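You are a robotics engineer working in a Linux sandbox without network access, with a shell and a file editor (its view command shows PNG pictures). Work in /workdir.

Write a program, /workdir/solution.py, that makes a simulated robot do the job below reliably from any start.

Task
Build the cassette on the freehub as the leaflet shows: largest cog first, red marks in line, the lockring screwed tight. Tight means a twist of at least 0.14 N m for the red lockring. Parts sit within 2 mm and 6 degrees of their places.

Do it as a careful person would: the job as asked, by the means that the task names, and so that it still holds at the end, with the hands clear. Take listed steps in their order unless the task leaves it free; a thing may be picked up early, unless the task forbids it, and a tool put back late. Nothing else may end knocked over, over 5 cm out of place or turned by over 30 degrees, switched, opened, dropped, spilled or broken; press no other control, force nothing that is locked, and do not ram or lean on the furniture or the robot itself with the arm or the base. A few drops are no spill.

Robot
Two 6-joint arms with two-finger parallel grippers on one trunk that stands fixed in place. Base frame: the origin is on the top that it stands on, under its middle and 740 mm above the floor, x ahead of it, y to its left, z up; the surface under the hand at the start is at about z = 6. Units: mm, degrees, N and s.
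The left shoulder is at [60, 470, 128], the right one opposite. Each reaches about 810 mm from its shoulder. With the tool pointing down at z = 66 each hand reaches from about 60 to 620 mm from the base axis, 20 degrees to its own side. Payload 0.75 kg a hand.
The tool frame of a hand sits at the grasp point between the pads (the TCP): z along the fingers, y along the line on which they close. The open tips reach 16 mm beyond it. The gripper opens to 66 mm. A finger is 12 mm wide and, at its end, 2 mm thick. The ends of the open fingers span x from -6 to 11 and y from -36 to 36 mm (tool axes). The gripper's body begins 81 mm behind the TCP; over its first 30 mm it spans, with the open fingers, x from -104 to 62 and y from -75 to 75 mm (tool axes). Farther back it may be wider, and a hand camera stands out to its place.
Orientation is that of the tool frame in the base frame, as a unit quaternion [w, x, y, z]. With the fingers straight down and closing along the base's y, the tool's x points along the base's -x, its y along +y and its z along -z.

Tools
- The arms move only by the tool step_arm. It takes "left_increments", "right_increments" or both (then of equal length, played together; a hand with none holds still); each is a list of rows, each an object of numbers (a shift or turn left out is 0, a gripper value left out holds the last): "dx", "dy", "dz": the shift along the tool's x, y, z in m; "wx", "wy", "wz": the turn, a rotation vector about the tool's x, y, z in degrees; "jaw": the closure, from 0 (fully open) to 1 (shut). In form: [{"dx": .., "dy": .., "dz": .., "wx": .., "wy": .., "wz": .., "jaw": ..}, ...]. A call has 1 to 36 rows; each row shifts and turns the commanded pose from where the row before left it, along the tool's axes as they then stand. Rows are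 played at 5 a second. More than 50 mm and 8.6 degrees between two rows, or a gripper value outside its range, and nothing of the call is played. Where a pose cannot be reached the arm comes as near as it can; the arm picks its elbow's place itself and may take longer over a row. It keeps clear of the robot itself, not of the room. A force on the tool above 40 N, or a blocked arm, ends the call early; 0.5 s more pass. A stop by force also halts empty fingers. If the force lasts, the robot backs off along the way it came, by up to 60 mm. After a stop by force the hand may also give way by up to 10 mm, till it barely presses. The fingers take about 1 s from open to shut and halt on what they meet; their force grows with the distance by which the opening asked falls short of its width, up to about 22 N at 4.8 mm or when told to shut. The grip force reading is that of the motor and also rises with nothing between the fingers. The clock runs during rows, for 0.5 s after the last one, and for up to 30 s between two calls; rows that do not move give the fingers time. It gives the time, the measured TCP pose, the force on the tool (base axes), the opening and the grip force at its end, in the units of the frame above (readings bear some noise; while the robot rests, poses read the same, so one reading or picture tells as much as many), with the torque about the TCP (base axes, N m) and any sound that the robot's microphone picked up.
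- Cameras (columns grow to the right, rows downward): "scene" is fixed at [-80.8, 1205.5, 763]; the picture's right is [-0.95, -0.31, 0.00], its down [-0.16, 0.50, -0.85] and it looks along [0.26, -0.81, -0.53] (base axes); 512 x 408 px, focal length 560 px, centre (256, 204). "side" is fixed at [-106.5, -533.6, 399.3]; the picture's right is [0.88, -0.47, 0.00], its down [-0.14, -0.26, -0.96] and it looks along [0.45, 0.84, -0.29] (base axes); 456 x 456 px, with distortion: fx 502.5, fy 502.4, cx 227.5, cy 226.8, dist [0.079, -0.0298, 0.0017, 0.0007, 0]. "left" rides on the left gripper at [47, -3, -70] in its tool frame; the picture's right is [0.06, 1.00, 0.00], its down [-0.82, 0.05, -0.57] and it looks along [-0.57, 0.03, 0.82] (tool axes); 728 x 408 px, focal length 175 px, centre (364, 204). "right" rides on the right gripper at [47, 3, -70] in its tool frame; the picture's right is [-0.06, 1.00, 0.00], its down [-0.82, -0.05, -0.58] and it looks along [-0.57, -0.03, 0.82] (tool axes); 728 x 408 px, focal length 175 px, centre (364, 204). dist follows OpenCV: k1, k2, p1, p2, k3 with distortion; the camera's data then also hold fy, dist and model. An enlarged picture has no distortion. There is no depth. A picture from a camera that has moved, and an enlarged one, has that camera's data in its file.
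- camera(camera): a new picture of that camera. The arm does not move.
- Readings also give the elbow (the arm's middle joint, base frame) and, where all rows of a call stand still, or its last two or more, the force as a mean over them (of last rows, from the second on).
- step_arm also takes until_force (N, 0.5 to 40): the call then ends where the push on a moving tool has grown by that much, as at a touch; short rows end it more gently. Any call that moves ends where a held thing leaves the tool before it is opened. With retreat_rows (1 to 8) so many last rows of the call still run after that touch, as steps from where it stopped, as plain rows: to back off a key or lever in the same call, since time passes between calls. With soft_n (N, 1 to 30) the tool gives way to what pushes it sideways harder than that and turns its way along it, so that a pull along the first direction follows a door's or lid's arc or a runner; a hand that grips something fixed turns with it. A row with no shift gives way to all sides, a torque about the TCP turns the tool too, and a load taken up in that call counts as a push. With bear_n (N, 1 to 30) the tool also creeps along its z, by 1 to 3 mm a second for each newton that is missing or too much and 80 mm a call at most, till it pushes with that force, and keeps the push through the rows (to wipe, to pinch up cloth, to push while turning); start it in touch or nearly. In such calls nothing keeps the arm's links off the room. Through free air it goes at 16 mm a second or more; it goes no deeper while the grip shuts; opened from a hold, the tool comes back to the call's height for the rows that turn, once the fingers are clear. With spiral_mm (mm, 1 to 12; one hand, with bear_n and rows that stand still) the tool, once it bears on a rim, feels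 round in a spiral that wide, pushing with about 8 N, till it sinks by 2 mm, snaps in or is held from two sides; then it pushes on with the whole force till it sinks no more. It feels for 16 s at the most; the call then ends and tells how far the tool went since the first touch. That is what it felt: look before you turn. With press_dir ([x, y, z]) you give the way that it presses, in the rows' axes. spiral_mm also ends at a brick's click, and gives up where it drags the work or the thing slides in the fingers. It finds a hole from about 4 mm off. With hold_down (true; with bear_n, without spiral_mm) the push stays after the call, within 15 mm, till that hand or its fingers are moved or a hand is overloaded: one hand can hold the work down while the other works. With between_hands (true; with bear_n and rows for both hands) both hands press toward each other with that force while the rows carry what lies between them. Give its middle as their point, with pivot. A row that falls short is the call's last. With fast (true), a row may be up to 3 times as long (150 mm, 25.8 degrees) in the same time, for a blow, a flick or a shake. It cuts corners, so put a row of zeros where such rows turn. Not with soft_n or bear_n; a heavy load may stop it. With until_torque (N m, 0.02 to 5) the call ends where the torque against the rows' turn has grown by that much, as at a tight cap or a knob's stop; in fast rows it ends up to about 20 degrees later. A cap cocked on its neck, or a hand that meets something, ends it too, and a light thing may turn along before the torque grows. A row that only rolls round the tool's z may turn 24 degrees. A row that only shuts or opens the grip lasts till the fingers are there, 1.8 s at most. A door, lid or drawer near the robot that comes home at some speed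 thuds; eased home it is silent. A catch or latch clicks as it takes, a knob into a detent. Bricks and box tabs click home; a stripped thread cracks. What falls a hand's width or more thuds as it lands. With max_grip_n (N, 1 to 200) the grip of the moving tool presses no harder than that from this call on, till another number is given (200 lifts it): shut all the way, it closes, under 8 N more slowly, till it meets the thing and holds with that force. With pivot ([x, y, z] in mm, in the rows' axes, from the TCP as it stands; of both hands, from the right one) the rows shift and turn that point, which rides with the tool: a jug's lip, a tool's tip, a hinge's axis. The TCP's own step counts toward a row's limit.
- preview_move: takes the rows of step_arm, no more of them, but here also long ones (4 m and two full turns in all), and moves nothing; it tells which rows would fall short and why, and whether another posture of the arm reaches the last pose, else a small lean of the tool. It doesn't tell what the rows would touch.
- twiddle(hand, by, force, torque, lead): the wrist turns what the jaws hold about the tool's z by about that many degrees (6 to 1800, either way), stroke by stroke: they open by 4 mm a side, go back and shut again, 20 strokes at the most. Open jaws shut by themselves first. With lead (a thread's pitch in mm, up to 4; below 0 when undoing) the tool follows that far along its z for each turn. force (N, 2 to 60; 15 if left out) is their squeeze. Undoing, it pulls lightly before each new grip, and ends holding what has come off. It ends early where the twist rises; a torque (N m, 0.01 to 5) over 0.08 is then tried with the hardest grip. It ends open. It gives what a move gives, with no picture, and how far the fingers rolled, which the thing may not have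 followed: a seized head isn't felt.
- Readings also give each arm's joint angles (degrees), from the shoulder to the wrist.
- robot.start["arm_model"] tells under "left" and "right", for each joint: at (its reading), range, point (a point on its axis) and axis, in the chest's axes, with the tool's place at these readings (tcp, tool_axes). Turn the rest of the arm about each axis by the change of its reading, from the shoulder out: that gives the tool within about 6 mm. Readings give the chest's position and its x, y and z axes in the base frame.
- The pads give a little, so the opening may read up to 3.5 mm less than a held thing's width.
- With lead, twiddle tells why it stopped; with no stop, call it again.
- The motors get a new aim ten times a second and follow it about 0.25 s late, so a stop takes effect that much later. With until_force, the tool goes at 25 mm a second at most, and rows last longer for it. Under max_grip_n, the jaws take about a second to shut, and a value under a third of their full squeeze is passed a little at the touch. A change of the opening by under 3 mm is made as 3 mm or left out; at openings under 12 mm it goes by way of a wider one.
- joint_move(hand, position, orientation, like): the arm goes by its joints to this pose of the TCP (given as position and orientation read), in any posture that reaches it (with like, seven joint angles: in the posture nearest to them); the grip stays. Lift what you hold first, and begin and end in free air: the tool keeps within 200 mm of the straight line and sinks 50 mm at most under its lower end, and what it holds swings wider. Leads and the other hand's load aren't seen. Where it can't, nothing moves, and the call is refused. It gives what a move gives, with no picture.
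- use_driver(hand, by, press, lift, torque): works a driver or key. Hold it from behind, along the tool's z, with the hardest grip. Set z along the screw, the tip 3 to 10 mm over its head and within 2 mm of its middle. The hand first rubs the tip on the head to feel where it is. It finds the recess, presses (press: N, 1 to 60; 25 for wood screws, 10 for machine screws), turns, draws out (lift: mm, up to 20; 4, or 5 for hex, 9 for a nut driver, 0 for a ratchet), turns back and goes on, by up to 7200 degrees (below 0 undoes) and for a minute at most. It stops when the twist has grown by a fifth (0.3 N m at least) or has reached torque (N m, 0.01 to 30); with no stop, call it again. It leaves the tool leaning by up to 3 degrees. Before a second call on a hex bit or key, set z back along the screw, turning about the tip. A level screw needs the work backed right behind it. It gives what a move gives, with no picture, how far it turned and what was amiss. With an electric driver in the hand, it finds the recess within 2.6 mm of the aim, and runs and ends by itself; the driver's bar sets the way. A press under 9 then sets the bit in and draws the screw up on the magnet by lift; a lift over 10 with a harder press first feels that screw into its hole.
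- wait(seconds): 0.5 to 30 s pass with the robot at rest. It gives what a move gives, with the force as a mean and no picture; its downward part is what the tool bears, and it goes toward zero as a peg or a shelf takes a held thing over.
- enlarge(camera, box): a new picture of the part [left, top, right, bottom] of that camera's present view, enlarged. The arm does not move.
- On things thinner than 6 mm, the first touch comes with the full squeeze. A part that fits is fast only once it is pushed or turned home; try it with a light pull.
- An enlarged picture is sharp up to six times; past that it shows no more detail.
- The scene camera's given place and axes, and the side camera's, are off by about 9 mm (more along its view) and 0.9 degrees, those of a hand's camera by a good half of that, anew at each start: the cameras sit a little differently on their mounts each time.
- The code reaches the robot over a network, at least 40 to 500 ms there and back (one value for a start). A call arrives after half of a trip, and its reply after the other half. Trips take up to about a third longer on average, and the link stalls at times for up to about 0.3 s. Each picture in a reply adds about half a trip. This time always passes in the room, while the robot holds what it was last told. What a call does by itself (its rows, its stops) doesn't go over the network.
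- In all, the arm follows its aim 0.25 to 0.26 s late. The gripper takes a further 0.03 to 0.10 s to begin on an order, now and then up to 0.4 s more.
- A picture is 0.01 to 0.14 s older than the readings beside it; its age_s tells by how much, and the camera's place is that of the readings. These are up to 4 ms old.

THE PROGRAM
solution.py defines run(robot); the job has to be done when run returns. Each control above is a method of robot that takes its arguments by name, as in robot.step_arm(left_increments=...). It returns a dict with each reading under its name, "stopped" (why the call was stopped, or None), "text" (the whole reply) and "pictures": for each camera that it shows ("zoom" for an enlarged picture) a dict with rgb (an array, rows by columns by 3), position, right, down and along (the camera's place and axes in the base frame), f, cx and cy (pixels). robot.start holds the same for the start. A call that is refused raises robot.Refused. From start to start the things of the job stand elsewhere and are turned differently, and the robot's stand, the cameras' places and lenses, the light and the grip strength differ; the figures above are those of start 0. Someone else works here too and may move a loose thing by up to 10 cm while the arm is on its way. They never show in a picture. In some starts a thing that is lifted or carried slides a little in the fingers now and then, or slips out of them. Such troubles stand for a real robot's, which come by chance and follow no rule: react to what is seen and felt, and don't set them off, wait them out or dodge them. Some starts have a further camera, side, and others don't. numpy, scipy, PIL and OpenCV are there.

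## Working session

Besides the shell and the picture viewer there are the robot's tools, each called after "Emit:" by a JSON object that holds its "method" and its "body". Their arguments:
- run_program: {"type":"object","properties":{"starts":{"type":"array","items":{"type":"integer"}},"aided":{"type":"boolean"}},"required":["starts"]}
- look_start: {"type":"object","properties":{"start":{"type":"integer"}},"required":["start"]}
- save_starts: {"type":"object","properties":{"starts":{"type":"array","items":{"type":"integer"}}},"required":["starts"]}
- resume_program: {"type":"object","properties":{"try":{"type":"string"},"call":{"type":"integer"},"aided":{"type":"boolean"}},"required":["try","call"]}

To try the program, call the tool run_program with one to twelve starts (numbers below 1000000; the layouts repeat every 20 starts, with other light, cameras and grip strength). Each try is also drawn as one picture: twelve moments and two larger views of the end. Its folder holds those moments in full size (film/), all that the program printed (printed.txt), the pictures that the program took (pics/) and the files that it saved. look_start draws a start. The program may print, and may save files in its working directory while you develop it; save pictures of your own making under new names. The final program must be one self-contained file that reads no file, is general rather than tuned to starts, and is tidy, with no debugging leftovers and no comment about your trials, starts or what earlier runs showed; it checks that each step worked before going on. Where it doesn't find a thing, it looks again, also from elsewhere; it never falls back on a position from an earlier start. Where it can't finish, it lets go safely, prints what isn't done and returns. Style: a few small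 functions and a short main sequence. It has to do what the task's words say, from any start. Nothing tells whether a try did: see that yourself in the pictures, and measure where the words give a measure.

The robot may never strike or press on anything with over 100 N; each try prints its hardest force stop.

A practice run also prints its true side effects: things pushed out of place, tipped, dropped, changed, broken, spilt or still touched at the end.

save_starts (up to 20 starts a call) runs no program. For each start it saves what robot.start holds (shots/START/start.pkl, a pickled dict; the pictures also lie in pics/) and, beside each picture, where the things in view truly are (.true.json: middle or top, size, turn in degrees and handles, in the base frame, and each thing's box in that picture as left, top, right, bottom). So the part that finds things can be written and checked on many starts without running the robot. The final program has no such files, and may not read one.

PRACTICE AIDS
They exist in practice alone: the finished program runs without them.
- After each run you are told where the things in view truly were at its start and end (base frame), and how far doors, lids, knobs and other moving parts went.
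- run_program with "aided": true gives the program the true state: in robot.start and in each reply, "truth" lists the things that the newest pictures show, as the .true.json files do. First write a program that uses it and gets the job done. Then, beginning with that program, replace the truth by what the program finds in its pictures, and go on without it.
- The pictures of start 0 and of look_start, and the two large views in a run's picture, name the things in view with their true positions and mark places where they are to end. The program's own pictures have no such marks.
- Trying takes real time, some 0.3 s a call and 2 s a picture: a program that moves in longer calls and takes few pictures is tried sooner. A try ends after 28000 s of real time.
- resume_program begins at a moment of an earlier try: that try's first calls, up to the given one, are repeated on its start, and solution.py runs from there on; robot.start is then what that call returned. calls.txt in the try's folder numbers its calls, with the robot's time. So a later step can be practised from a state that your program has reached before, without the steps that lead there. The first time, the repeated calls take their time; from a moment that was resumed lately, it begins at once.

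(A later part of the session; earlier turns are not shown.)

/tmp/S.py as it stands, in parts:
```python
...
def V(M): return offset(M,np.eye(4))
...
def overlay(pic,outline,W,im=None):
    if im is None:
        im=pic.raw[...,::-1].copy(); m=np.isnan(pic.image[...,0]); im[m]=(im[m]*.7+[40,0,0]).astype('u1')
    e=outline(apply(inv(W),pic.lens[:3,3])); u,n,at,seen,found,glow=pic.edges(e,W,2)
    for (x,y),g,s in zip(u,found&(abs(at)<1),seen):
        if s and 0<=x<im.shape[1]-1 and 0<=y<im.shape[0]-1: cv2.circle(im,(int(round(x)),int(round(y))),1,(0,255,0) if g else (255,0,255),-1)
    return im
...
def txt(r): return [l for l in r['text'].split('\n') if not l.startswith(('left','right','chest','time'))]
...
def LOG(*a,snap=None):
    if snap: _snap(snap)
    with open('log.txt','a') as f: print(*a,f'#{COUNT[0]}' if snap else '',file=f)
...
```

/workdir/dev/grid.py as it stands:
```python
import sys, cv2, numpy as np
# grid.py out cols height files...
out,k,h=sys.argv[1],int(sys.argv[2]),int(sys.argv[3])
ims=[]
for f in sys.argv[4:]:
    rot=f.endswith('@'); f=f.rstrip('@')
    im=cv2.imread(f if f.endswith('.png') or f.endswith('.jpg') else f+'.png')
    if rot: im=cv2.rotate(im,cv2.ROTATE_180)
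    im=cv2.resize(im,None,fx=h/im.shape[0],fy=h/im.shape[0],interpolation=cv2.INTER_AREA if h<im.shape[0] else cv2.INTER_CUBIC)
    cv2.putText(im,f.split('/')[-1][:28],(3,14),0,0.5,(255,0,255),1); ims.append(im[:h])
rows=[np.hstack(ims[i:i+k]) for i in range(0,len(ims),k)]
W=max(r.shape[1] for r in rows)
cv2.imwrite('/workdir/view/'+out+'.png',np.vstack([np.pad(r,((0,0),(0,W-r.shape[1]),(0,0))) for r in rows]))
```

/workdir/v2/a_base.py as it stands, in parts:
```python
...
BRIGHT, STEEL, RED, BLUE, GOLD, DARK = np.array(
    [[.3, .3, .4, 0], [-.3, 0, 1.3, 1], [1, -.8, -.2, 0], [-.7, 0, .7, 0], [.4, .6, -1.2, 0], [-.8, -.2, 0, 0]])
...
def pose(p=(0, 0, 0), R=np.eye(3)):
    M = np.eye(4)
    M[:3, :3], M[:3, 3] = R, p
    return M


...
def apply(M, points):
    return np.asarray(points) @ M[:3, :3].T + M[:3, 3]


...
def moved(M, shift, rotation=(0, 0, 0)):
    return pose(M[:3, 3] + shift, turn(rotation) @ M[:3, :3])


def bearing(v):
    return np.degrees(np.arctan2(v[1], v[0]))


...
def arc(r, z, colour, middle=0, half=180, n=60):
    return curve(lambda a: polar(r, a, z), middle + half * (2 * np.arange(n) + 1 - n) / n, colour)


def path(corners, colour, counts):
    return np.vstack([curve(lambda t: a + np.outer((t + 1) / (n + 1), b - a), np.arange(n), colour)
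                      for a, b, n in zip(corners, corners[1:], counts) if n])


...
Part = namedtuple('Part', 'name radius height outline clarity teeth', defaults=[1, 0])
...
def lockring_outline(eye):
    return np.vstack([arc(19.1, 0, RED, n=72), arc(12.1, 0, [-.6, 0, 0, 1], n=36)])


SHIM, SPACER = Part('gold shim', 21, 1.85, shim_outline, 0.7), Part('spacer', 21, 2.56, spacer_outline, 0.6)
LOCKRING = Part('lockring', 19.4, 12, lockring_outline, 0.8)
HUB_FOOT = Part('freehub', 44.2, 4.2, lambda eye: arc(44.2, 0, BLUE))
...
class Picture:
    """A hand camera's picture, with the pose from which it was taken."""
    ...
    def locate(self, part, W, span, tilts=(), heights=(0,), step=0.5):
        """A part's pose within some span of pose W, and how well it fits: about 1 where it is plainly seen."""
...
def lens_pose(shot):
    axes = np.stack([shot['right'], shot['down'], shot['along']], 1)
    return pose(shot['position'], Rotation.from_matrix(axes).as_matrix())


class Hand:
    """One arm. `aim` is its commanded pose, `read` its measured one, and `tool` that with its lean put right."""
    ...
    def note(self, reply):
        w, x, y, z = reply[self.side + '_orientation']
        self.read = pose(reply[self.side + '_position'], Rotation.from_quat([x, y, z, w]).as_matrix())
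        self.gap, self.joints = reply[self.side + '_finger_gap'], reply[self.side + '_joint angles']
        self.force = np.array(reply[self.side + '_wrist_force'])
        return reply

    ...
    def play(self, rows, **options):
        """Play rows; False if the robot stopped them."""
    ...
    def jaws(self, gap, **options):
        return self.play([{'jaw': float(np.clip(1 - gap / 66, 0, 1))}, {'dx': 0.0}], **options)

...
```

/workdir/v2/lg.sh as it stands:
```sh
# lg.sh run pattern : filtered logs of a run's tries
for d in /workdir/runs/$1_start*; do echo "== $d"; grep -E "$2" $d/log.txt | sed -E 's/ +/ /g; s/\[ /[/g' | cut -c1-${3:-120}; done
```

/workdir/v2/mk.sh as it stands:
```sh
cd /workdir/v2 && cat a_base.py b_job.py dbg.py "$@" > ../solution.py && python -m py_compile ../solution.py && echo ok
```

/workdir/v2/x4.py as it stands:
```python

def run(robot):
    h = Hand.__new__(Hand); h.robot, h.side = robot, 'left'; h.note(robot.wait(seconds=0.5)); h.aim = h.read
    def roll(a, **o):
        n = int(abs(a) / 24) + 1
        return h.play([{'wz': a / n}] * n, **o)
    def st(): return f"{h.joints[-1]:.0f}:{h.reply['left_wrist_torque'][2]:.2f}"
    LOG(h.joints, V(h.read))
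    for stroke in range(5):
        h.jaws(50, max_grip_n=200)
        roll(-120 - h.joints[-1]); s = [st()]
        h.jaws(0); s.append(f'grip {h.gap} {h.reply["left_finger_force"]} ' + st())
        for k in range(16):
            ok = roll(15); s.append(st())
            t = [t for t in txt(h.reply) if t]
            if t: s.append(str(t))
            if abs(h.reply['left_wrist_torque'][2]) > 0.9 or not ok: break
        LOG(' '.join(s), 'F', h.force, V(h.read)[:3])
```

```bash
cd /workdir; cat runs/033_start19/log.txt
```

```text
[45.2, 5.7, 0.0, 109.9, 0.0, 65.2, 45.0] [ 312.    216.8    91.6    -0.36 -179.65   -0.72] 
175:-0.03 grip 37.3 32.5 175:-0.06 161:0.03 146:0.03 131:0.00 116:0.03 100:-0.01 86:0.03 71:0.02 56:0.08 41:0.14 25:0.04 11:0.00 -4:0.12 -19:0.01 -34:0.02 -49:0.06 -64:0.08 F [-6.5  5.7  0.6] [312.  218.8  89.8] 
-9:-0.03 grip 37.8 32.5 -9:-0.02 -23:0.08 -38:0.09 -54:-0.02 -68:0.06 -83:0.05 -98:0.05 -114:0.06 -128:0.07 -143:0.08 -159:0.07 -173:0.08 -175:0.10 -175:0.09 -175:0.09 -175:0.12 -175:0.09 F [0.3 3.6 0.2] [311.3 217.4  89.4] 
-175:0.03 grip 37.8 32.4 -176:-0.05 -175:0.06 -175:0.04 -175:0.06 -175:0.13 -175:0.10 -175:0.10 -175:0.10 -175:0.08 -175:0.06 -175:0.12 -175:0.11 -175:0.14 -175:0.14 -175:0.17 -175:0.13 -175:0.19 F [11.8  3.9  3.1] [311.2 216.1  89.5] 
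-175:-0.04 grip 37.5 33.1 -175:-0.07 -175:0.01 -175:0.03 -175:0.12 -175:0.13 -175:0.15 -175:0.15 -175:0.10 -175:0.11 -175:0.15 -175:0.04 -175:0.14 -175:-0.03 -175:0.12 -175:0.15 -175:0.19 -175:0.18 F [13.9 -0.9  5.2] [310.4 214.4  89.3] 
   STOP left stopped in row 2 (left hand): the held thing left the tool; the commanded pose is now the measured one [298.2, 200.9, 96.3] 
-175:0.04 grip 37.0 32.6 -175:0.01 -175:-0.08 -175:0.21 -175:0.15 -175:-0.01 -175:0.15 -175:-0.07 -175:0.01 -174:0.09 ['stopped in row 2 (left hand): the held thing left the tool; the commanded pose is now the measured one'] F [-5.7  2.7  6.7] [298.2 200.9  96.3] 
```

```bash
cd /workdir; sed -i 's/roll(-120 - h.joints\[-1\])/roll(h.joints[-1] - 140)/; s/range(16)/range(18)/; s/range(5)/range(4)/' v2/x4.py; sh v2/mk.sh x4.py
```

```text
ok
```

Emit:
{"method": "resume_program", "body": {"try": "031_start19", "call": 96}}

```text
start 19: the program ran to its end; ended at 242 s after 85 calls; force stops 0; side effects: cas lock is still touched; picture: runs/034_start19/film.png
truly, at the start (base frame, mm): gold base shim middle [295.0, 30.0, 21.0], turned -90.0 degrees; nineteen-tooth cog middle [245.0, 355.0, 21.0], turned -98.0 degrees; black cog spacer middle [225.0, 100.0, 21.0], turned -90.0 degrees; eighteen-tooth cog middle [455.0, 145.0, 21.0], turned -91.0 degrees; black cog spacer middle [225.0, 30.0, 21.0], turned -90.0 degrees; seventeen-tooth cog middle [350.0, 465.0, 21.0], turned -84.0 degrees; black cog spacer middle [225.0, -40.0, 21.0], turned -90.0 degrees; sixteen-tooth cog middle [455.0, 355.0, 21.0], turned -94.0 degrees; black cog spacer middle [295.0, 100.0, 21.0], turned -90.0 degrees; fifteen-tooth cog middle [455.0, 45.0, 21.0], turned -87.0 degrees; black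 cog spacer middle [295.0, -40.0, 21.0], turned -90.0 degrees; fourteen-tooth cog middle [455.0, 465.0, 21.0], turned -97.0 degrees; black cog spacer middle [365.0, 100.0, 21.0], turned -90.0 degrees; thirteen-tooth cog middle [245.0, 465.0, 21.0], turned -90.0 degrees; black cog spacer middle [365.0, 30.0, 21.0], turned -90.0 degrees; twelve-tooth cog middle [350.0, 355.0, 21.0], turned -83.0 degrees
truly, at the end (base frame, mm): gold base shim middle [295.0, 30.0, 21.0], turned -90.0 degrees; nineteen-tooth cog middle [245.0, 355.0, 21.0], turned -98.0 degrees; black cog spacer middle [225.0, 100.0, 21.0], turned -90.0 degrees; eighteen-tooth cog middle [455.0, 145.0, 21.0], turned -91.0 degrees; black cog spacer middle [225.0, 30.0, 21.0], turned -90.0 degrees; seventeen-tooth cog middle [350.0, 465.0, 21.0], turned -84.0 degrees; black cog spacer middle [225.0, -40.0, 21.0], turned -90.0 degrees; sixteen-tooth cog middle [455.0, 355.0, 21.0], turned -94.0 degrees; black cog spacer middle [295.0, 100.0, 21.0], turned -90.0 degrees; fifteen-tooth cog middle [455.0, 45.0, 21.0], turned -87.0 degrees; black cog spacer middle [295.0, -40.0, 21.0], turned -90.0 degrees; fourteen-tooth cog middle [455.0, 465.0, 21.0], turned -97.0 degrees; black cog spacer middle [365.0, 100.0, 21.0], turned -90.0 degrees; thirteen-tooth cog middle [245.0, 465.0, 21.0], turned -90.0 degrees; black cog spacer middle [365.0, 30.0, 21.0], turned -90.0 degrees; twelve-tooth cog middle [350.0, 355.0, 21.0], turned -83.0 degrees
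```

```bash
cd /workdir; cat runs/034_start19/log.txt
```

```text
[45.2, 5.7, 0.0, 109.9, 0.0, 65.2, 45.0] [ 312.    216.8    91.6    -0.36 -179.65   -0.72] 
140:-0.04 grip 37.8 32.8 140:-0.06 126:0.02 111:0.04 96:0.01 80:0.04 66:0.04 51:0.08 36:0.07 21:0.07 6:0.05 -10:0.01 -24:0.05 -39:0.06 -54:-0.02 -69:0.11 -84:0.07 -99:0.11 -114:0.04 -129:0.06 F [ 0.8  0.1 -0.4] [312.6 217.7  89.6] 
139:-0.01 grip 37.5 33.5 139:-0.05 125:0.06 110:0.01 95:0.03 80:0.07 65:0.08 50:0.05 35:-0.02 19:0.00 5:0.10 -10:0.05 -25:0.02 -40:-0.05 -55:0.10 -70:0.09 -85:0.09 -100:0.10 -115:0.08 -130:0.07 F [-0.2  0.1  0.3] [312.3 217.7  89.1] 
139:-0.06 grip 37.8 33.3 140:0.07 125:0.07 110:0.03 96:0.10 80:0.04 66:0.08 50:-0.01 35:0.14 20:0.03 5:0.00 -10:0.02 -25:0.12 -40:0.10 -55:-0.01 -70:0.07 -84:0.09 -100:0.03 -115:0.07 -130:0.04 F [-4.   3.2 -0.4] [311.8 217.5  88.9] 
139:-0.06 grip 37.8 32.5 139:0.01 125:0.10 110:0.10 95:0.00 80:0.08 65:0.08 50:0.06 35:0.03 20:0.03 5:0.02 -10:0.01 -25:0.03 -40:0.09 -55:0.01 -70:0.01 -85:0.07 -99:0.10 -114:0.15 -129:0.24 F [-2.7  0.4 -0.1] [311.9 217.7  88.6] 
```

```bash
cd /workdir; cat > v2/x4.py <<'EOF'

def run(robot):
    h = Hand.__new__(Hand); h.robot, h.side = robot, 'left'; h.note(robot.wait(seconds=0.5)); h.aim = h.read
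    def roll(a, **o):
        n = int(abs(a) / 24) + 1
        return h.play([{'wz': a / n}] * n + [{'dx': 0.0}] * 4, **o)
    def st(): return f"{h.joints[-1]:.0f}:{h.reply['left_wrist_torque'][2]:.2f}"
    for stroke in range(1):
        h.jaws(50, max_grip_n=200)
        roll(h.joints[-1] - 140); s = [st()]
        h.jaws(0); s.append(f'grip {h.gap} {h.reply["left_finger_force"]} ' + st())
        for k in range(40):
            ok = roll(5); s.append(st())
            t = [t for t in txt(h.reply) if t]
            if t: s.append(str(t))
            if abs(h.reply['left_wrist_torque'][2]) > 1.5 or not ok: break
        LOG(' '.join(s), 'F', h.force, V(h.read)[:3])
EOF
sh v2/mk.sh x4.py; tail -1 runs/034_start19/calls.txt
```

```text
ok
181 241.8 s step_arm
```

Emit:
{"method": "resume_program", "body": {"try": "034_start19", "call": 181}}

```text
start 19: the program ran to its end; ended at 273 s after 17 calls; force stops 0; side effects: cas lock is still touched; picture: runs/035_start19/film.png
truly, at the start (base frame, mm): gold base shim middle [295.0, 30.0, 21.0], turned -90.0 degrees; nineteen-tooth cog middle [245.0, 355.0, 21.0], turned -98.0 degrees; black cog spacer middle [225.0, 100.0, 21.0], turned -90.0 degrees; eighteen-tooth cog middle [455.0, 145.0, 21.0], turned -91.0 degrees; black cog spacer middle [225.0, 30.0, 21.0], turned -90.0 degrees; seventeen-tooth cog middle [350.0, 465.0, 21.0], turned -84.0 degrees; black cog spacer middle [225.0, -40.0, 21.0], turned -90.0 degrees; sixteen-tooth cog middle [455.0, 355.0, 21.0], turned -94.0 degrees; black cog spacer middle [295.0, 100.0, 21.0], turned -90.0 degrees; fifteen-tooth cog middle [455.0, 45.0, 21.0], turned -87.0 degrees; black cog spacer middle [295.0, -40.0, 21.0], turned -90.0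 degrees; fourteen-tooth cog middle [455.0, 465.0, 21.0], turned -97.0 degrees; black cog spacer middle [365.0, 100.0, 21.0], turned -90.0 degrees; thirteen-tooth cog middle [245.0, 465.0, 21.0], turned -90.0 degrees; black cog spacer middle [365.0, 30.0, 21.0], turned -90.0 degrees; twelve-tooth cog middle [350.0, 355.0, 21.0], turned -83.0 degrees
truly, at the end (base frame, mm): gold base shim middle [295.0, 30.0, 21.0], turned -90.0 degrees; nineteen-tooth cog middle [245.0, 355.0, 21.0], turned -98.0 degrees; black cog spacer middle [225.0, 100.0, 21.0], turned -90.0 degrees; eighteen-tooth cog middle [455.0, 145.0, 21.0], turned -91.0 degrees; black cog spacer middle [225.0, 30.0, 21.0], turned -90.0 degrees; seventeen-tooth cog middle [350.0, 465.0, 21.0], turned -84.0 degrees; black cog spacer middle [225.0, -40.0, 21.0], turned -90.0 degrees; sixteen-tooth cog middle [455.0, 355.0, 21.0], turned -94.0 degrees; black cog spacer middle [295.0, 100.0, 21.0], turned -90.0 degrees; fifteen-tooth cog middle [455.0, 45.0, 21.0], turned -87.0 degrees; black cog spacer middle [295.0, -40.0, 21.0], turned -90.0 degrees; fourteen-tooth cog middle [455.0, 465.0, 21.0], turned -97.0 degrees; black cog spacer middle [365.0, 100.0, 21.0], turned -90.0 degrees; thirteen-tooth cog middle [245.0, 465.0, 21.0], turned -90.0 degrees; black cog spacer middle [365.0, 30.0, 21.0], turned -90.0 degrees; twelve-tooth cog middle [350.0, 355.0, 21.0], turned -83.0 degrees
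```

```bash
cd /workdir; cat runs/035_start19/log.txt
```

```text
   STOP left stopped in row 6 (left hand): the held thing left the tool; the commanded pose is now the measured one [292.9, 204.7, 89.1] 
140:-0.03 grip 37.0 33.0 140:0.02 137:0.21 132:0.34 127:0.35 124:0.60 118:0.42 111:0.12 107:0.40 103:0.45 98:0.47 92:0.25 87:0.39 81:0.09 75:-0.01 ['stopped in row 6 (left hand): the held thing left the tool; the commanded pose is now the measured one'] F [ 2.3 -2.4  2.4] [292.9 204.7  89.1] 
```

```bash
cd /workdir
ls runs/031_start19/pics | tr '\n' ' '; python - <<'EOF'
import cv2,glob
fs=sorted(glob.glob('/workdir/runs/031_start19/pics/*zoom.png'))
for f in fs: print(f[-12:],cv2.imread(f).shape, end='; ')
EOF
```

```text
000_left.json 000_left.png 000_right.json 000_right.png 000_scene.json 000_scene.png 000_side.json 000_side.png 001_left.json 001_left.png 002_zoom.json 002_zoom.png 006_zoom.json 006_zoom.png 008_zoom.json 008_zoom.png 011_zoom.json 011_zoom.png 013_zoom.json 013_zoom.png 016_zoom.json 016_zoom.png 021_zoom.json 021_zoom.png 024_zoom.json 024_zoom.png 031_zoom.json 031_zoom.png 034_zoom.json 034_zoom.png 035_zoom.json 035_zoom.png 066_zoom.json 066_zoom.png 087_zoom.json 087_zoom.png 106_zoom.json 106_zoom.png 107_zoom.json 107_zoom.png 109_zoom.json 109_zoom.png 110_zoom.json 110_zoom.png 118_zoom.json 118_zoom.png 121_zoom.json 121_zoom.png 124_zoom.json 124_zoom.png 127_zoom.json 127_zoom.png 130_zoom.json 130_zoom.png 133_zoom.json 133_zoom.png 134_zoom.json 134_zoom.png 002_zoom.png (408, 728, 3); 006_zoom.png (408, 728, 3); 008_zoom.png (408, 728, 3); 011_zoom.png (408, 728, 3); 013_zoom.png (408, 728, 3); 016_zoom.png (408, 728, 3); 021_zoom.png (408, 728, 3); 024_zoom.png (408, 728, 3); 031_zoom.png (408, 728, 3); 034_zoom.png (408, 728,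 3); 035_zoom.png (456, 456, 3); 066_zoom.png (408, 728, 3); 087_zoom.png (408, 728, 3); 106_zoom.png (408, 728, 3); 107_zoom.png (456, 456, 3); 109_zoom.png (408, 728, 3); 110_zoom.png (456, 456, 3); 118_zoom.png (408, 728, 3); 121_zoom.png (408, 728, 3); 124_zoom.png (408, 728, 3); 127_zoom.png (408, 728, 3); 130_zoom.png (408, 728, 3); 133_zoom.png (408, 728, 3); 134_zoom.png (456, 456, 3); 
```

```bash
cd /workdir; python - <<'EOF'
import cv2,numpy as np
P='/workdir/runs/031_start19/pics/'
ims=[]
for n,box in (('021',(200,0,530,408)),('066',(220,130,520,400)),('109',(220,130,520,400)),('121',(220,130,520,400))):
    im=cv2.imread(P+n+'_zoom.png')[box[1]:box[3],box[0]:box[2]]
    ims.append(cv2.resize(im,(int(im.shape[1]*560/im.shape[0]),560),interpolation=cv2.INTER_CUBIC))
cv2.imwrite('view/out.png',np.hstack(ims))
EOF
```

```text
(no output)
```

View /workdir/view/out.png

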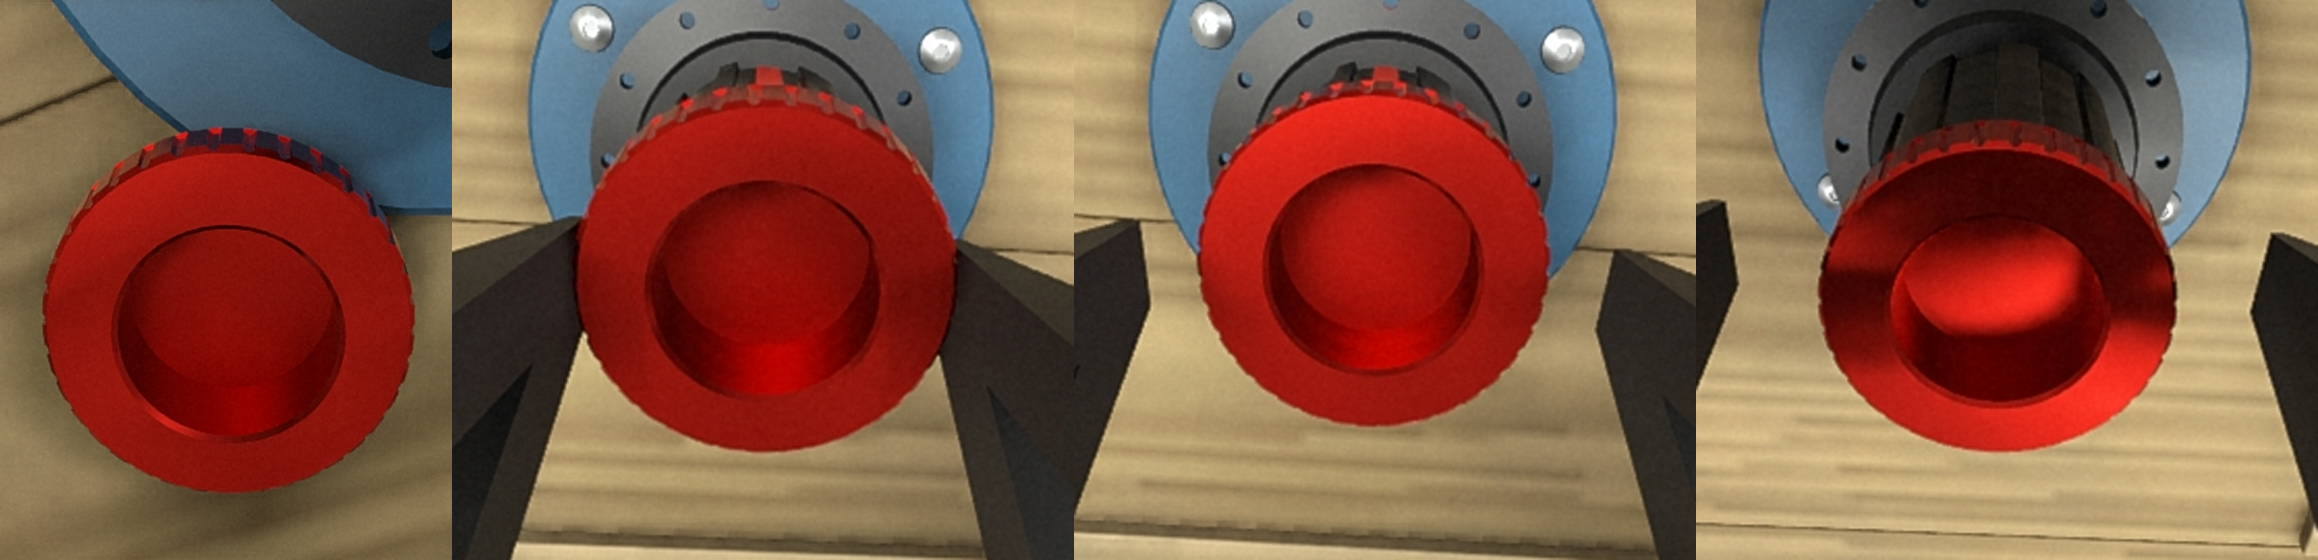

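```bash
cd /workdir; cat v2/a_base.py v2/b_job.py v2/dbg.py > /tmp/S.py; cat > dev/d2.py <<'EOF'
import sys,json; sys.path.insert(0,'/tmp')
from S import *
def load(run,n):
    j=json.load(open(f'/workdir/runs/{run}/pics/{n}_zoom.json')); j['rgb']=cv2.imread(f'/workdir/runs/{run}/pics/{n}_zoom.png')[...,::-1].copy()
    return Picture(j,lens_pose(j))
EITHER=[.6,0,0,1]
def mk(ro,rt,ri,hb,far=115,near=50):
    def o(eye):
        b=bearing(eye)
        return np.vstack([arc(ro,-0.4,RED,b+180,far,56),arc(rt,0,EITHER,b,near,16),arc(19.4,-hb,RED,b,near,16),arc(ri,0,[-.6,0,0,1],n=36)])
    return o
if __name__=='__main__':
  rng=np.random.default_rng(0)
  for name,o in (('old',lockring_outline),('new',mk(19.3,18.9,12.1,5.6)),('new2',mk(19.3,18.9,11.8,5.6)),('new3',mk(19.4,19.0,12.3,6))):
    print(name); ims=[]
    for n,z in (('021',11),('034',101),('066',88),('087',84),('106',88),('109',79),('118',79),('121',78),('127',77),('133',77)):
        pic=load('031_start19',n); part=Part('l',19.4,12,o)
        p0=[356,180,z] if n=='021' else [311,219,z]
        W0=pic.locate(part,pose(p0),14,(),(-6,-3,0,3,6),0.6)[0]
        R=[pic.locate(part,moved(W0,rng.normal(size=3)*1.5,rng.normal(size=3)*[3,3,0]),4,(5,10),(-3,0,3)) for _ in range(4)]
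        A=np.array([V(W) for W,s in R])
        print(' ',n,A.mean(0)[:5],'sd',A.std(0)[[0,2,3,4]],'share',np.round([s for W,s in R],2), 'cam', apply(inv(pic.lens),R[0][0][:3,3]))
        ims.append(overlay(pic,o,R[0][0]))
    if name=='new':
        for i,im in enumerate(ims): cv2.imwrite(f'/tmp/o{i}.jpg',im[:,180:550])
EOF
python dev/d2.py
```

```text
old
  021 [352.21 178.98  15.43   1.25   2.82] sd [0.11 0.16 0.33 0.07] share [0.56 0.56 0.55 0.56] cam [ -2.04 -21.76  99.86]
  034 [309.78 216.74 108.33   1.28   0.41] sd [0.02 0.1  0.06 0.39] share [0.56 0.61 0.69 0.55] cam [-1.36 -9.81 85.06]
  066 [308.68 215.6   93.11   0.54   5.82] sd [0.09 0.28 0.12 0.6 ] share [0.6  0.56 0.52 0.56] cam [-1.31 -9.75 84.87]
  087 [309.79 216.37  89.83   0.53   0.76] sd [0.01 0.04 0.07 0.18] share [0.69 0.66 0.69 0.68] cam [-1.35 -9.78 84.91]
  106 [308.83 215.97  91.57  -0.21   3.82] sd [0.09 0.1  0.04 0.87] share [0.57 0.56 0.57 0.5 ] cam [-1.33 -9.8  84.84]
  109 [308.57 215.4   84.01   1.03   1.25] sd [0.05 0.1  0.36 0.7 ] share [0.71 0.55 0.75 0.69] cam [ -1.99 -13.77  91.97]
  118 [308.56 215.58  83.05   0.42   0.93] sd [0.02 0.03 0.1  0.05] share [0.61 0.63 0.65 0.62] cam [-0.83 -7.89 89.13]
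  121 [313.35 219.26  82.49   0.59   0.99] sd [0.02 0.05 0.05 0.06] share [0.58 0.55 0.56 0.56] cam [-1.7  -7.07 88.66]
  127 [313.53 218.11  80.96   1.35   0.58] sd [0.23 0.21 0.66 0.53] share [0.56 0.53 0.54 0.56] cam [-1.29 -9.07 90.13]
  133 [312.13 220.51  81.17   0.6   -0.22] sd [0.21 0.29 0.39 0.24] share [0.62 0.63 0.64 0.64] cam [-1.99 -8.8  92.06]
new
  021 [352.09 178.93  15.61   1.92   2.75] sd [0.05 0.15 0.13 0.22] share [0.68 0.66 0.68 0.67] cam [ -2.13 -21.69  99.43]
  034 [309.84 216.74 108.17   1.41  -0.27] sd [0.04 0.1  0.03 0.23] share [0.66 0.65 0.66 0.65] cam [-1.35 -9.81 85.07]
  066 [308.76 215.57  92.93   0.94   5.47] sd [0.04 0.13 0.13 0.28] share [0.65 0.61 0.65 0.65] cam [-1.38 -9.78 84.86]
  087 [310.05 216.4   89.23   0.57  -1.82] sd [0.16 0.28 0.08 2.07] share [0.67 0.67 0.44 0.67] cam [-1.36 -9.87 85.34]
  106 [308.98 215.97  91.37  -0.15   3.72] sd [0.03 0.09 0.05 0.18] share [0.64 0.62 0.63 0.65] cam [-1.33 -9.83 85.04]
  109 [308.69 215.43  83.48  -0.04  -1.6 ] sd [0.14 0.52 1.5  3.62] share [0.34 0.69 0.69 0.7 ] cam [ -1.9  -14.11  93.43]
  118 [308.56 215.53  83.     0.64   0.1 ] sd [0.28 0.49 0.05 0.21] share [0.66 0.65 0.58 0.66] cam [-0.87 -7.93 89.47]
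  121 [312.73 219.19  81.55   0.1    2.09] sd [0.34 0.51 0.99 1.58] share [0.66 0.54 0.5  0.44] cam [-1.69 -6.78 90.38]
  127 [313.36 218.01  80.52   2.6    1.75] sd [0.05 0.09 0.61 0.56] share [0.56 0.57 0.56 0.54] cam [-1.24 -9.36 90.29]
  133 [311.81 220.31  80.94   0.8   -0.43] sd [0.17 0.39 0.31 0.45] share [0.67 0.66 0.68 0.69] cam [-2.04 -8.64 92.25]
new2
  021 [351.88 179.06  15.49   0.93   0.99] sd [0.01 0.04 0.07 0.09] share [0.58 0.6  0.57 0.57] cam [ -2.08 -22.    99.55]
  034 [309.61 216.64 108.17   1.9   -1.39] sd [0.03 0.13 1.21 0.31] share [0.6 0.6 0.6 0.6] cam [ -1.59 -10.05  84.95]
  066 [308.44 215.68  92.89   0.1    3.59] sd [0.06 0.08 0.64 0.41] share [0.58 0.56 0.61 0.62] cam [ -1.22 -10.2   85.04]
  087 [309.53 216.42  89.6    0.04  -1.75] sd [0.04 0.05 0.32 0.43] share [0.59 0.64 0.6  0.59] cam [ -1.32 -10.06  84.91]
  106 [308.61 216.    91.6   -0.5    2.52] sd [0.03 0.06 0.72 0.15] share [0.6  0.57 0.59 0.58] cam [ -1.36 -10.07  84.7 ]
  109 [308.59 215.35  83.09   1.51  -1.65] sd [0.08 0.21 1.02 0.31] share [0.6  0.6  0.62 0.65] cam [ -2.21 -14.24  92.82]
  118 [308.07 215.39  83.49   1.34  -0.71] sd [0.02 0.04 0.43 0.11] share [0.6  0.6  0.59 0.61] cam [-1.07 -8.02 88.45]
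  121 [313.15 219.35  82.2   -0.31   1.86] sd [0.11 0.46 0.23 0.94] share [0.59 0.56 0.57 0.56] cam [-1.93 -6.92 88.75]
  127 [313.34 218.21  80.18   2.08   2.86] sd [0.05 0.08 0.59 0.17] share [0.69 0.64 0.65 0.65] cam [-1.53 -9.48 90.57]
  133 [311.97 220.58  81.09  -0.04  -0.46] sd [0.05 0.2  0.47 0.84] share [0.54 0.56 0.53 0.52] cam [-2.2  -8.74 92.37]
new3
  021 [352.41 178.8   14.97   1.78   2.43] sd [0.04 0.13 0.09 0.19] share [0.76 0.73 0.73 0.73] cam [ -2.17 -21.76 100.11]
  034 [310.07 216.77 107.87   1.31  -0.11] sd [0.06 0.2  0.07 0.35] share [0.71 0.73 0.73 0.71] cam [-1.38 -9.86 85.85]
  066 [309.01 215.59  92.44   0.94   5.32] sd [0.07 0.3  0.05 0.6 ] share [0.67 0.69 0.64 0.68] cam [-1.34 -9.9  86.05]
  087 [310.42 216.37  88.52   0.51  -2.12] sd [0.37 0.84 0.24 2.83] share [0.72 0.73 0.45 0.73] cam [-1.34 -9.86 85.82]
  106 [309.25 215.98  90.85  -0.13   3.57] sd [0.02 0.06 0.05 0.09] share [0.67 0.67 0.67 0.68] cam [-1.37 -9.85 85.75]
  109 [308.76 215.42  83.68   0.56   1.15] sd [0.03 0.14 0.14 0.3 ] share [0.77 0.77 0.77 0.77] cam [ -1.98 -13.75  92.24]
  118 [308.97 215.56  82.45   0.55   0.21] sd [0.06 0.13 0.07 0.23] share [0.7  0.72 0.71 0.72] cam [-0.87 -7.86 89.67]
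  121 [312.68 219.35  81.9   -0.09   0.75] sd [0.38 0.46 0.74 0.62] share [0.54 0.58 0.68 0.63] cam [-1.76 -7.11 89.31]
  127 [313.28 218.3   80.16   1.42   2.29] sd [0.03 0.07 0.34 0.07] share [0.55 0.57 0.57 0.56] cam [-1.57 -9.48 90.7 ]
  133 [311.41 220.08  80.15   0.59  -0.29] sd [0.05 0.15 0.14 0.23] share [0.75 0.74 0.77 0.77] cam [-2.03 -8.62 93.4 ]
```

```bash
cd /workdir; python - <<'EOF'
import sys; sys.path.insert(0,'/workdir/dev')
from d2 import *
for prm in ((19.4,19.0,12.3,6),(19.4,19.0,12.45,5.6),(19.4,19.0,12.45,5.0),(19.5,19.0,12.45,5.6),(19.3,19.0,12.45,5.6),(19.4,19.0,12.45,6.3)):
    rng=np.random.default_rng(0); o=mk(*prm); part=Part('l',19.4,12,o); S=[];D=[]
    for n,z in (('021',11),('034',101),('066',88),('087',84),('106',88),('109',79),('118',79),('121',78),('127',77),('133',77)):
        pic=load('031_start19',n)
        W0=pic.locate(part,pose([356,180,z] if n=='021' else [311,219,z]),14,(),(-6,-3,0,3,6),0.6)[0]
        R=[pic.locate(part,moved(W0,rng.normal(size=3)*1.5,rng.normal(size=3)*[3,3,0]),4,(5,10),(-3,0,3)) for _ in range(3)]
        S.append(np.mean([s for W,s in R])); D.append(np.array([V(W) for W,s in R]).std(0)[[2,4]])
    print(prm,np.round(S,2),np.mean(S).round(2),np.max(D,0))
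EOF
```

```text
(19.4, 19.0, 12.3, 6) [0.74 0.72 0.68 0.73 0.67 0.78 0.72 0.58 0.57 0.75] 0.69 [0.47 0.54]
(19.4, 19.0, 12.45, 5.6) [0.71 0.75 0.66 0.73 0.71 0.81 0.76 0.5  0.59 0.73] 0.7 [1.41 3.53]
(19.4, 19.0, 12.45, 5.0) [0.7  0.74 0.67 0.74 0.66 0.8  0.77 0.51 0.58 0.72] 0.69 [1.57 4.24]
(19.5, 19.0, 12.45, 5.6) [0.77 0.68 0.61 0.73 0.63 0.82 0.74 0.54 0.56 0.75] 0.68 [1.04 4.27]
(19.3, 19.0, 12.45, 5.6) [0.68 0.77 0.71 0.77 0.71 0.77 0.78 0.51 0.62 0.71] 0.7 [1.37 3.5 ]
(19.4, 19.0, 12.45, 6.3) [0.7  0.74 0.65 0.76 0.72 0.81 0.76 0.54 0.57 0.75] 0.7 [1.38 3.67]
```

```bash
cd /workdir; python - <<'EOF'
s=open('v2/a_base.py').read()
s=s.replace("""    return np.vstack([arc(19.1, 0, RED, n=72), arc(12.1, 0, [-.6, 0, 0, 1], n=36)])
""","""    near, shade = bearing(eye), np.array([.6, 0, 0, 1])
    return np.vstack([arc(19.4, -0.4, RED, near + 180, 115, 56), arc(19.4, -6, RED, near, 50, 16),
                      arc(19, 0, shade, near, 50, 16), arc(12.3, 0, shade * [-1, 1, 1, 1], n=36)])
""").replace("lockring_outline, 0.8)","lockring_outline, 0.75)")
open('v2/a_base.py','w').write(s)
EOF
sh v2/lg.sh 030 "stock|^spacer|found" 110 | head -70; ls runs/030_start3/pics | head -30 | tr '\n' ' '
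```

```text
== /workdir/runs/030_start0
 stock gold shim [302.16 31.06 18.88 0.29 -0.64 -0. ] 1.36 
 stock 19-tooth cog [238.44 357.12 21.99 -0.19 -0.13 -5.7 ] 1.0 
 stock spacer [371.33 37.46 23.36 -4.33 -2.09 0. ] 0.97 
 stock spacer [370.04 105.63 20.41 -0.63 0. 0. ] 1.02 
 stock spacer [298.1 106.89 26.45 -6.68 -0.51 0. ] 0.94 
 stock 12-tooth cog [343.72 361.76 21.5 0.08 -0.06 9.33] 1.0 
 stock spacer [230.84 108.91 20.1 -0.18 0.23 0. ] 1.02 
 stock spacer [232.03 41.09 22.82 -3.52 -2.66 0. ] 0.91 
 stock 18-tooth cog [456.4 148.72 22.17 -0.6 0.01 1.08] 1.0 
 stock 16-tooth cog [448.61 358.96 20.23 -0.48 -0.11 -1.9 ] 1.0 
 stock 15-tooth cog [460.17 48.36 22.83 -0.77 -0.07 5.14] 1.0 
 stock 11-tooth cog [452.76 254.09 20.23 -0.14 -0.03 -0.88] 1.0 
 stock 17-tooth cog [346.8 463.11 19.56 -1.34 -0.28 8.32] 1.0 
 stock 13-tooth cog [241.68 458.86 18.58 -1.18 -0.26 2.36] 1.0 
 stock spacer [365.6 -29.92 23.26 -1.47 -5.42 0. ] 0.91 
 stock spacer [297.85 -33.69 19.4 -1.19 0.67 -0. ] 0.95 
 stock spacer [333.53 -142.22 20.45 0.58 0.17 0. ] 1.56 
 stock 14-tooth cog [452.37 462.36 19.42 -1.21 -0.16 -4.69] 1.0 
 found [296.96 36.85 21.97 0.35 -0.23 -0. ] 1.43 #2
 found [243.1 356.95 21.22 -0.49 -0.23 -5.13] 1.0 #10
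spacer 0 360.2 190 
 found [332.25 -140.06 24.98 0.1 1.04 -0. ] 0.79 #18
== /workdir/runs/030_start3
 stock 19-tooth cog [242.32 299.87 20.8 0.05 -0.58 -8.39] 1.0 
 stock spacer [360.09 46.14 24.75 -4.83 0.03 0. ] 0.91 
 stock 12-tooth cog [347.62 299.4 21.32 0.01 -0.74 6.6 ] 1.0 
 stock spacer [214.66 44.2 23.43 -4.01 -2.91 0. ] 0.9 
 stock 18-tooth cog [453.61 91.17 21.19 0.11 -1.01 -1.73] 1.0 
 stock 16-tooth cog [456.24 301.58 21.38 0.03 -0.81 -4.66] 1.0 
 stock 11-tooth cog [455.03 196.38 20.83 -0.05 -0.84 -3.76] 1.0 
 stock spacer [359.43 -96.47 20.83 -0.18 -0.09 0. ] 1.04 
 stock spacer [360.63 -25.69 19.72 -0.23 -0.3 0. ] 0.95 
 stock 15-tooth cog [450.45 -11.07 22.71 0.08 -1.66 2.45] 0.91 
 stock gold shim [286.27 -27.12 17.25 0.39 1.18 -0. ] 1.43 
 stock spacer [211.9 -93.52 24.62 -4.81 -2.44 -0. ] 0.88 
 stock spacer [214.78 -26.05 18.6 -0.56 -0.27 0. ] 1.11 
 stock spacer [286.18 43.61 19.59 0.19 0.66 -0. ] 1.08 
 stock 17-tooth cog [354.91 413.15 22.3 0.2 -1.84 5.67] 1.0 
 stock 13-tooth cog [249.58 413.77 18.43 0.51 -1.74 -0.31] 1.0 
 stock 14-tooth cog [460.55 415.11 21.35 0.69 -1.83 -7.41] 1.0 
 found [289.3 -25.97 19.71 0.09 0.33 0. ] 1.42 #2
 found [242.05 298.67 21.72 0.15 -0.83 -7.68] 1.0 #10
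spacer 0 436.1 172 
 found [367.72 -96.12 16.48 -0.57 -2.5 0. ] 0.86 #16
spacer 1 469.3 188 
 found [360.42 -93.65 21.38 -3.18 -4.72 -0.05] 0.76 #19
spacer 2 555.1 229 
 found [313.04 161.09 35.13 2.6 -5.23 -0.16] 0.62 #27
spacer 3 576.0 235 
 found [313.91 160.06 39.3 -5.86 5.23 -0.02] 0.74 #29
spacer 4 588.6 241 
 found [312.76 159.36 39.79 -0.65 3.54 -0.29] 0.79 #31
spacer 5 601.2 247 
 found [313.14 159.85 40.67 -1.86 2.79 -0.24] 0.86 #33
spacer 6 611.6 252 
 found [313.37 160.92 34.85 -1.13 -6.29 0.36] 0.56 #36
spacer 7 630.9 258 
 found [313.18 159.51 42.58 -0.85 7.22 0.2 ] 0.75 #38
spacer 8 645.2 265 
 found [314.53 162.51 30.64 -1.14 -7.09 0.05] 0.45 #42
 found [313.63 161.17 30.87 2.94 -19.78 0.89] 0.54 #44
 found [227.51 118.67 -0.14 0.14 0.56 0.04] 1.67 #46
 found [452.04 90.91 21.76 0.07 -0.74 -1.34] 1.0 #52
spacer 0 1026.1 423 
 found [218.51 -96.06 21.19 0.2 0.47 0. ] 1.26 #58
spacer 1 1044.1 431 
 found [223. -97.03 12.39 -0.8 -2.25 -0. ] 0.97 #60
spacer 2 1082.3 449 
 found [225.05 -82.91 19.26 -30.35 16.2 1.54] 1.28 #66
000_left.json 000_left.png 000_right.json 000_right.png 000_scene.json 000_scene.png 000_side.json 000_side.png 001_left.json 001_left.png 002_zoom.json 002_zoom.png 003_right.json 003_right.png 004_zoom.json 004_zoom.png 008_zoom.json 008_zoom.png 011_zoom.json 011_zoom.png 013_zoom.json 013_zoom.png 016_zoom.json 016_zoom.png 019_zoom.json 019_zoom.png 022_zoom.json 022_zoom.png 025_zoom.json 025_zoom.png 
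```

```bash
cd /workdir; python dev/grid.py out 3 408 runs/030_start0/pics/0{16,22,25}_zoom.png runs/030_start3/{016,019,058,060}_found.jpg runs/030_start0/018_found.jpg runs/030_start3/066_found.jpg
```

```text
[ WARN:0@0.007] global loadsave.cpp:275 findDecoder imread_('runs/030_start0/pics/016_zoom.png'): can't open/read file: check file path/integrity
Traceback (most recent call last):
  File "/workdir/dev/grid.py", line 9, in <module>
    im=cv2.resize(im,None,fx=h/im.shape[0],fy=h/im.shape[0],interpolation=cv2.INTER_AREA if h<im.shape[0] else cv2.INTER_CUBIC)
                               ^^^^^^^^
AttributeError: 'NoneType' object has no attribute 'shape'
```

View /workdir/view/out.png

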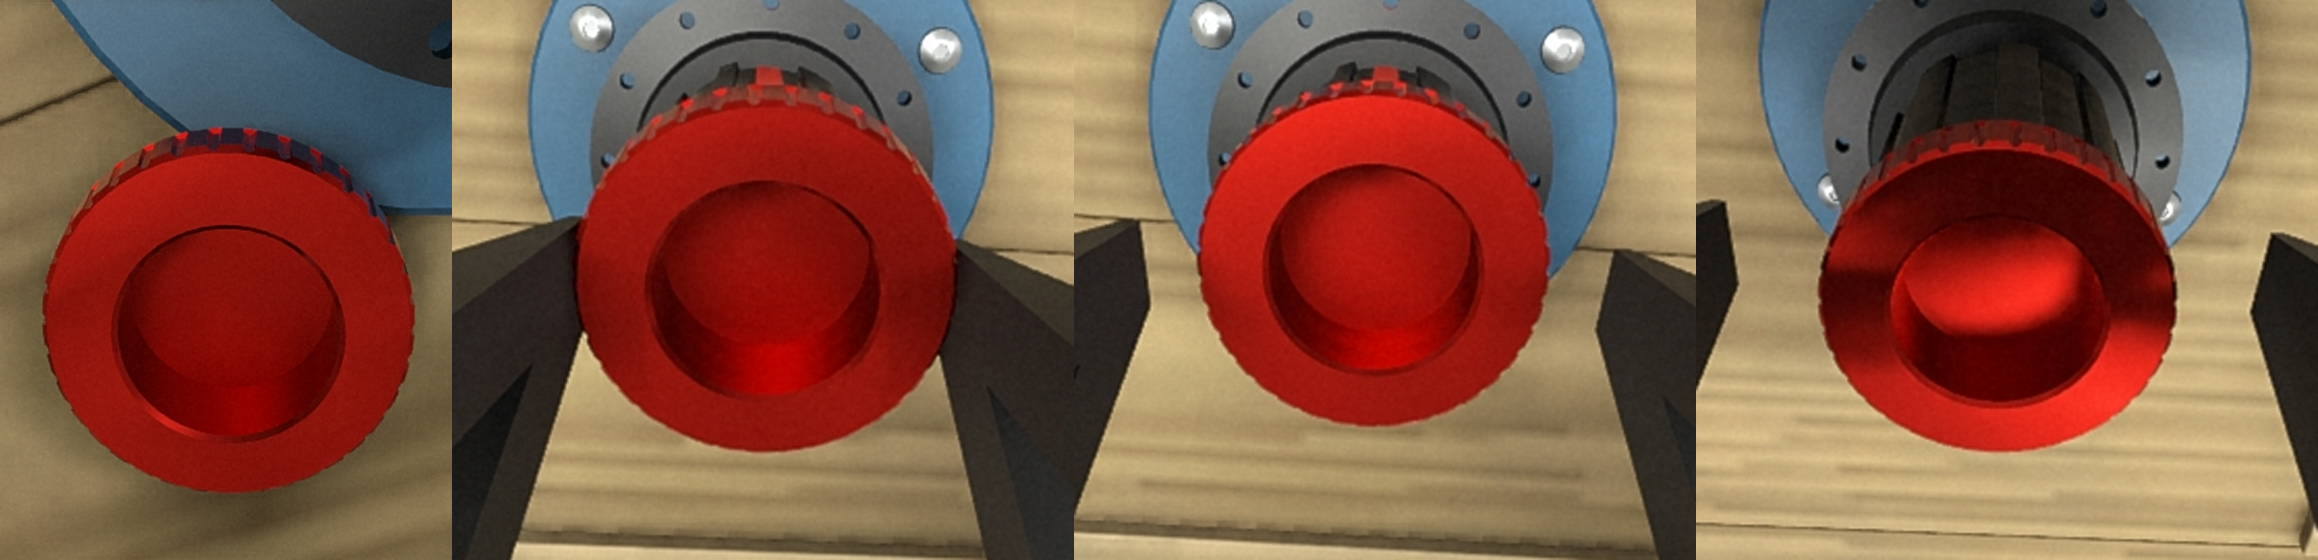

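```bash
cd /workdir; python dev/grid.py out 3 380 runs/030_start3/pics/0{16,22,25}_zoom.png runs/030_start3/{016,019,058,060}_found.jpg runs/030_start0/018_found.jpg runs/030_start3/066_found.jpg
```

```text
(no output)
```

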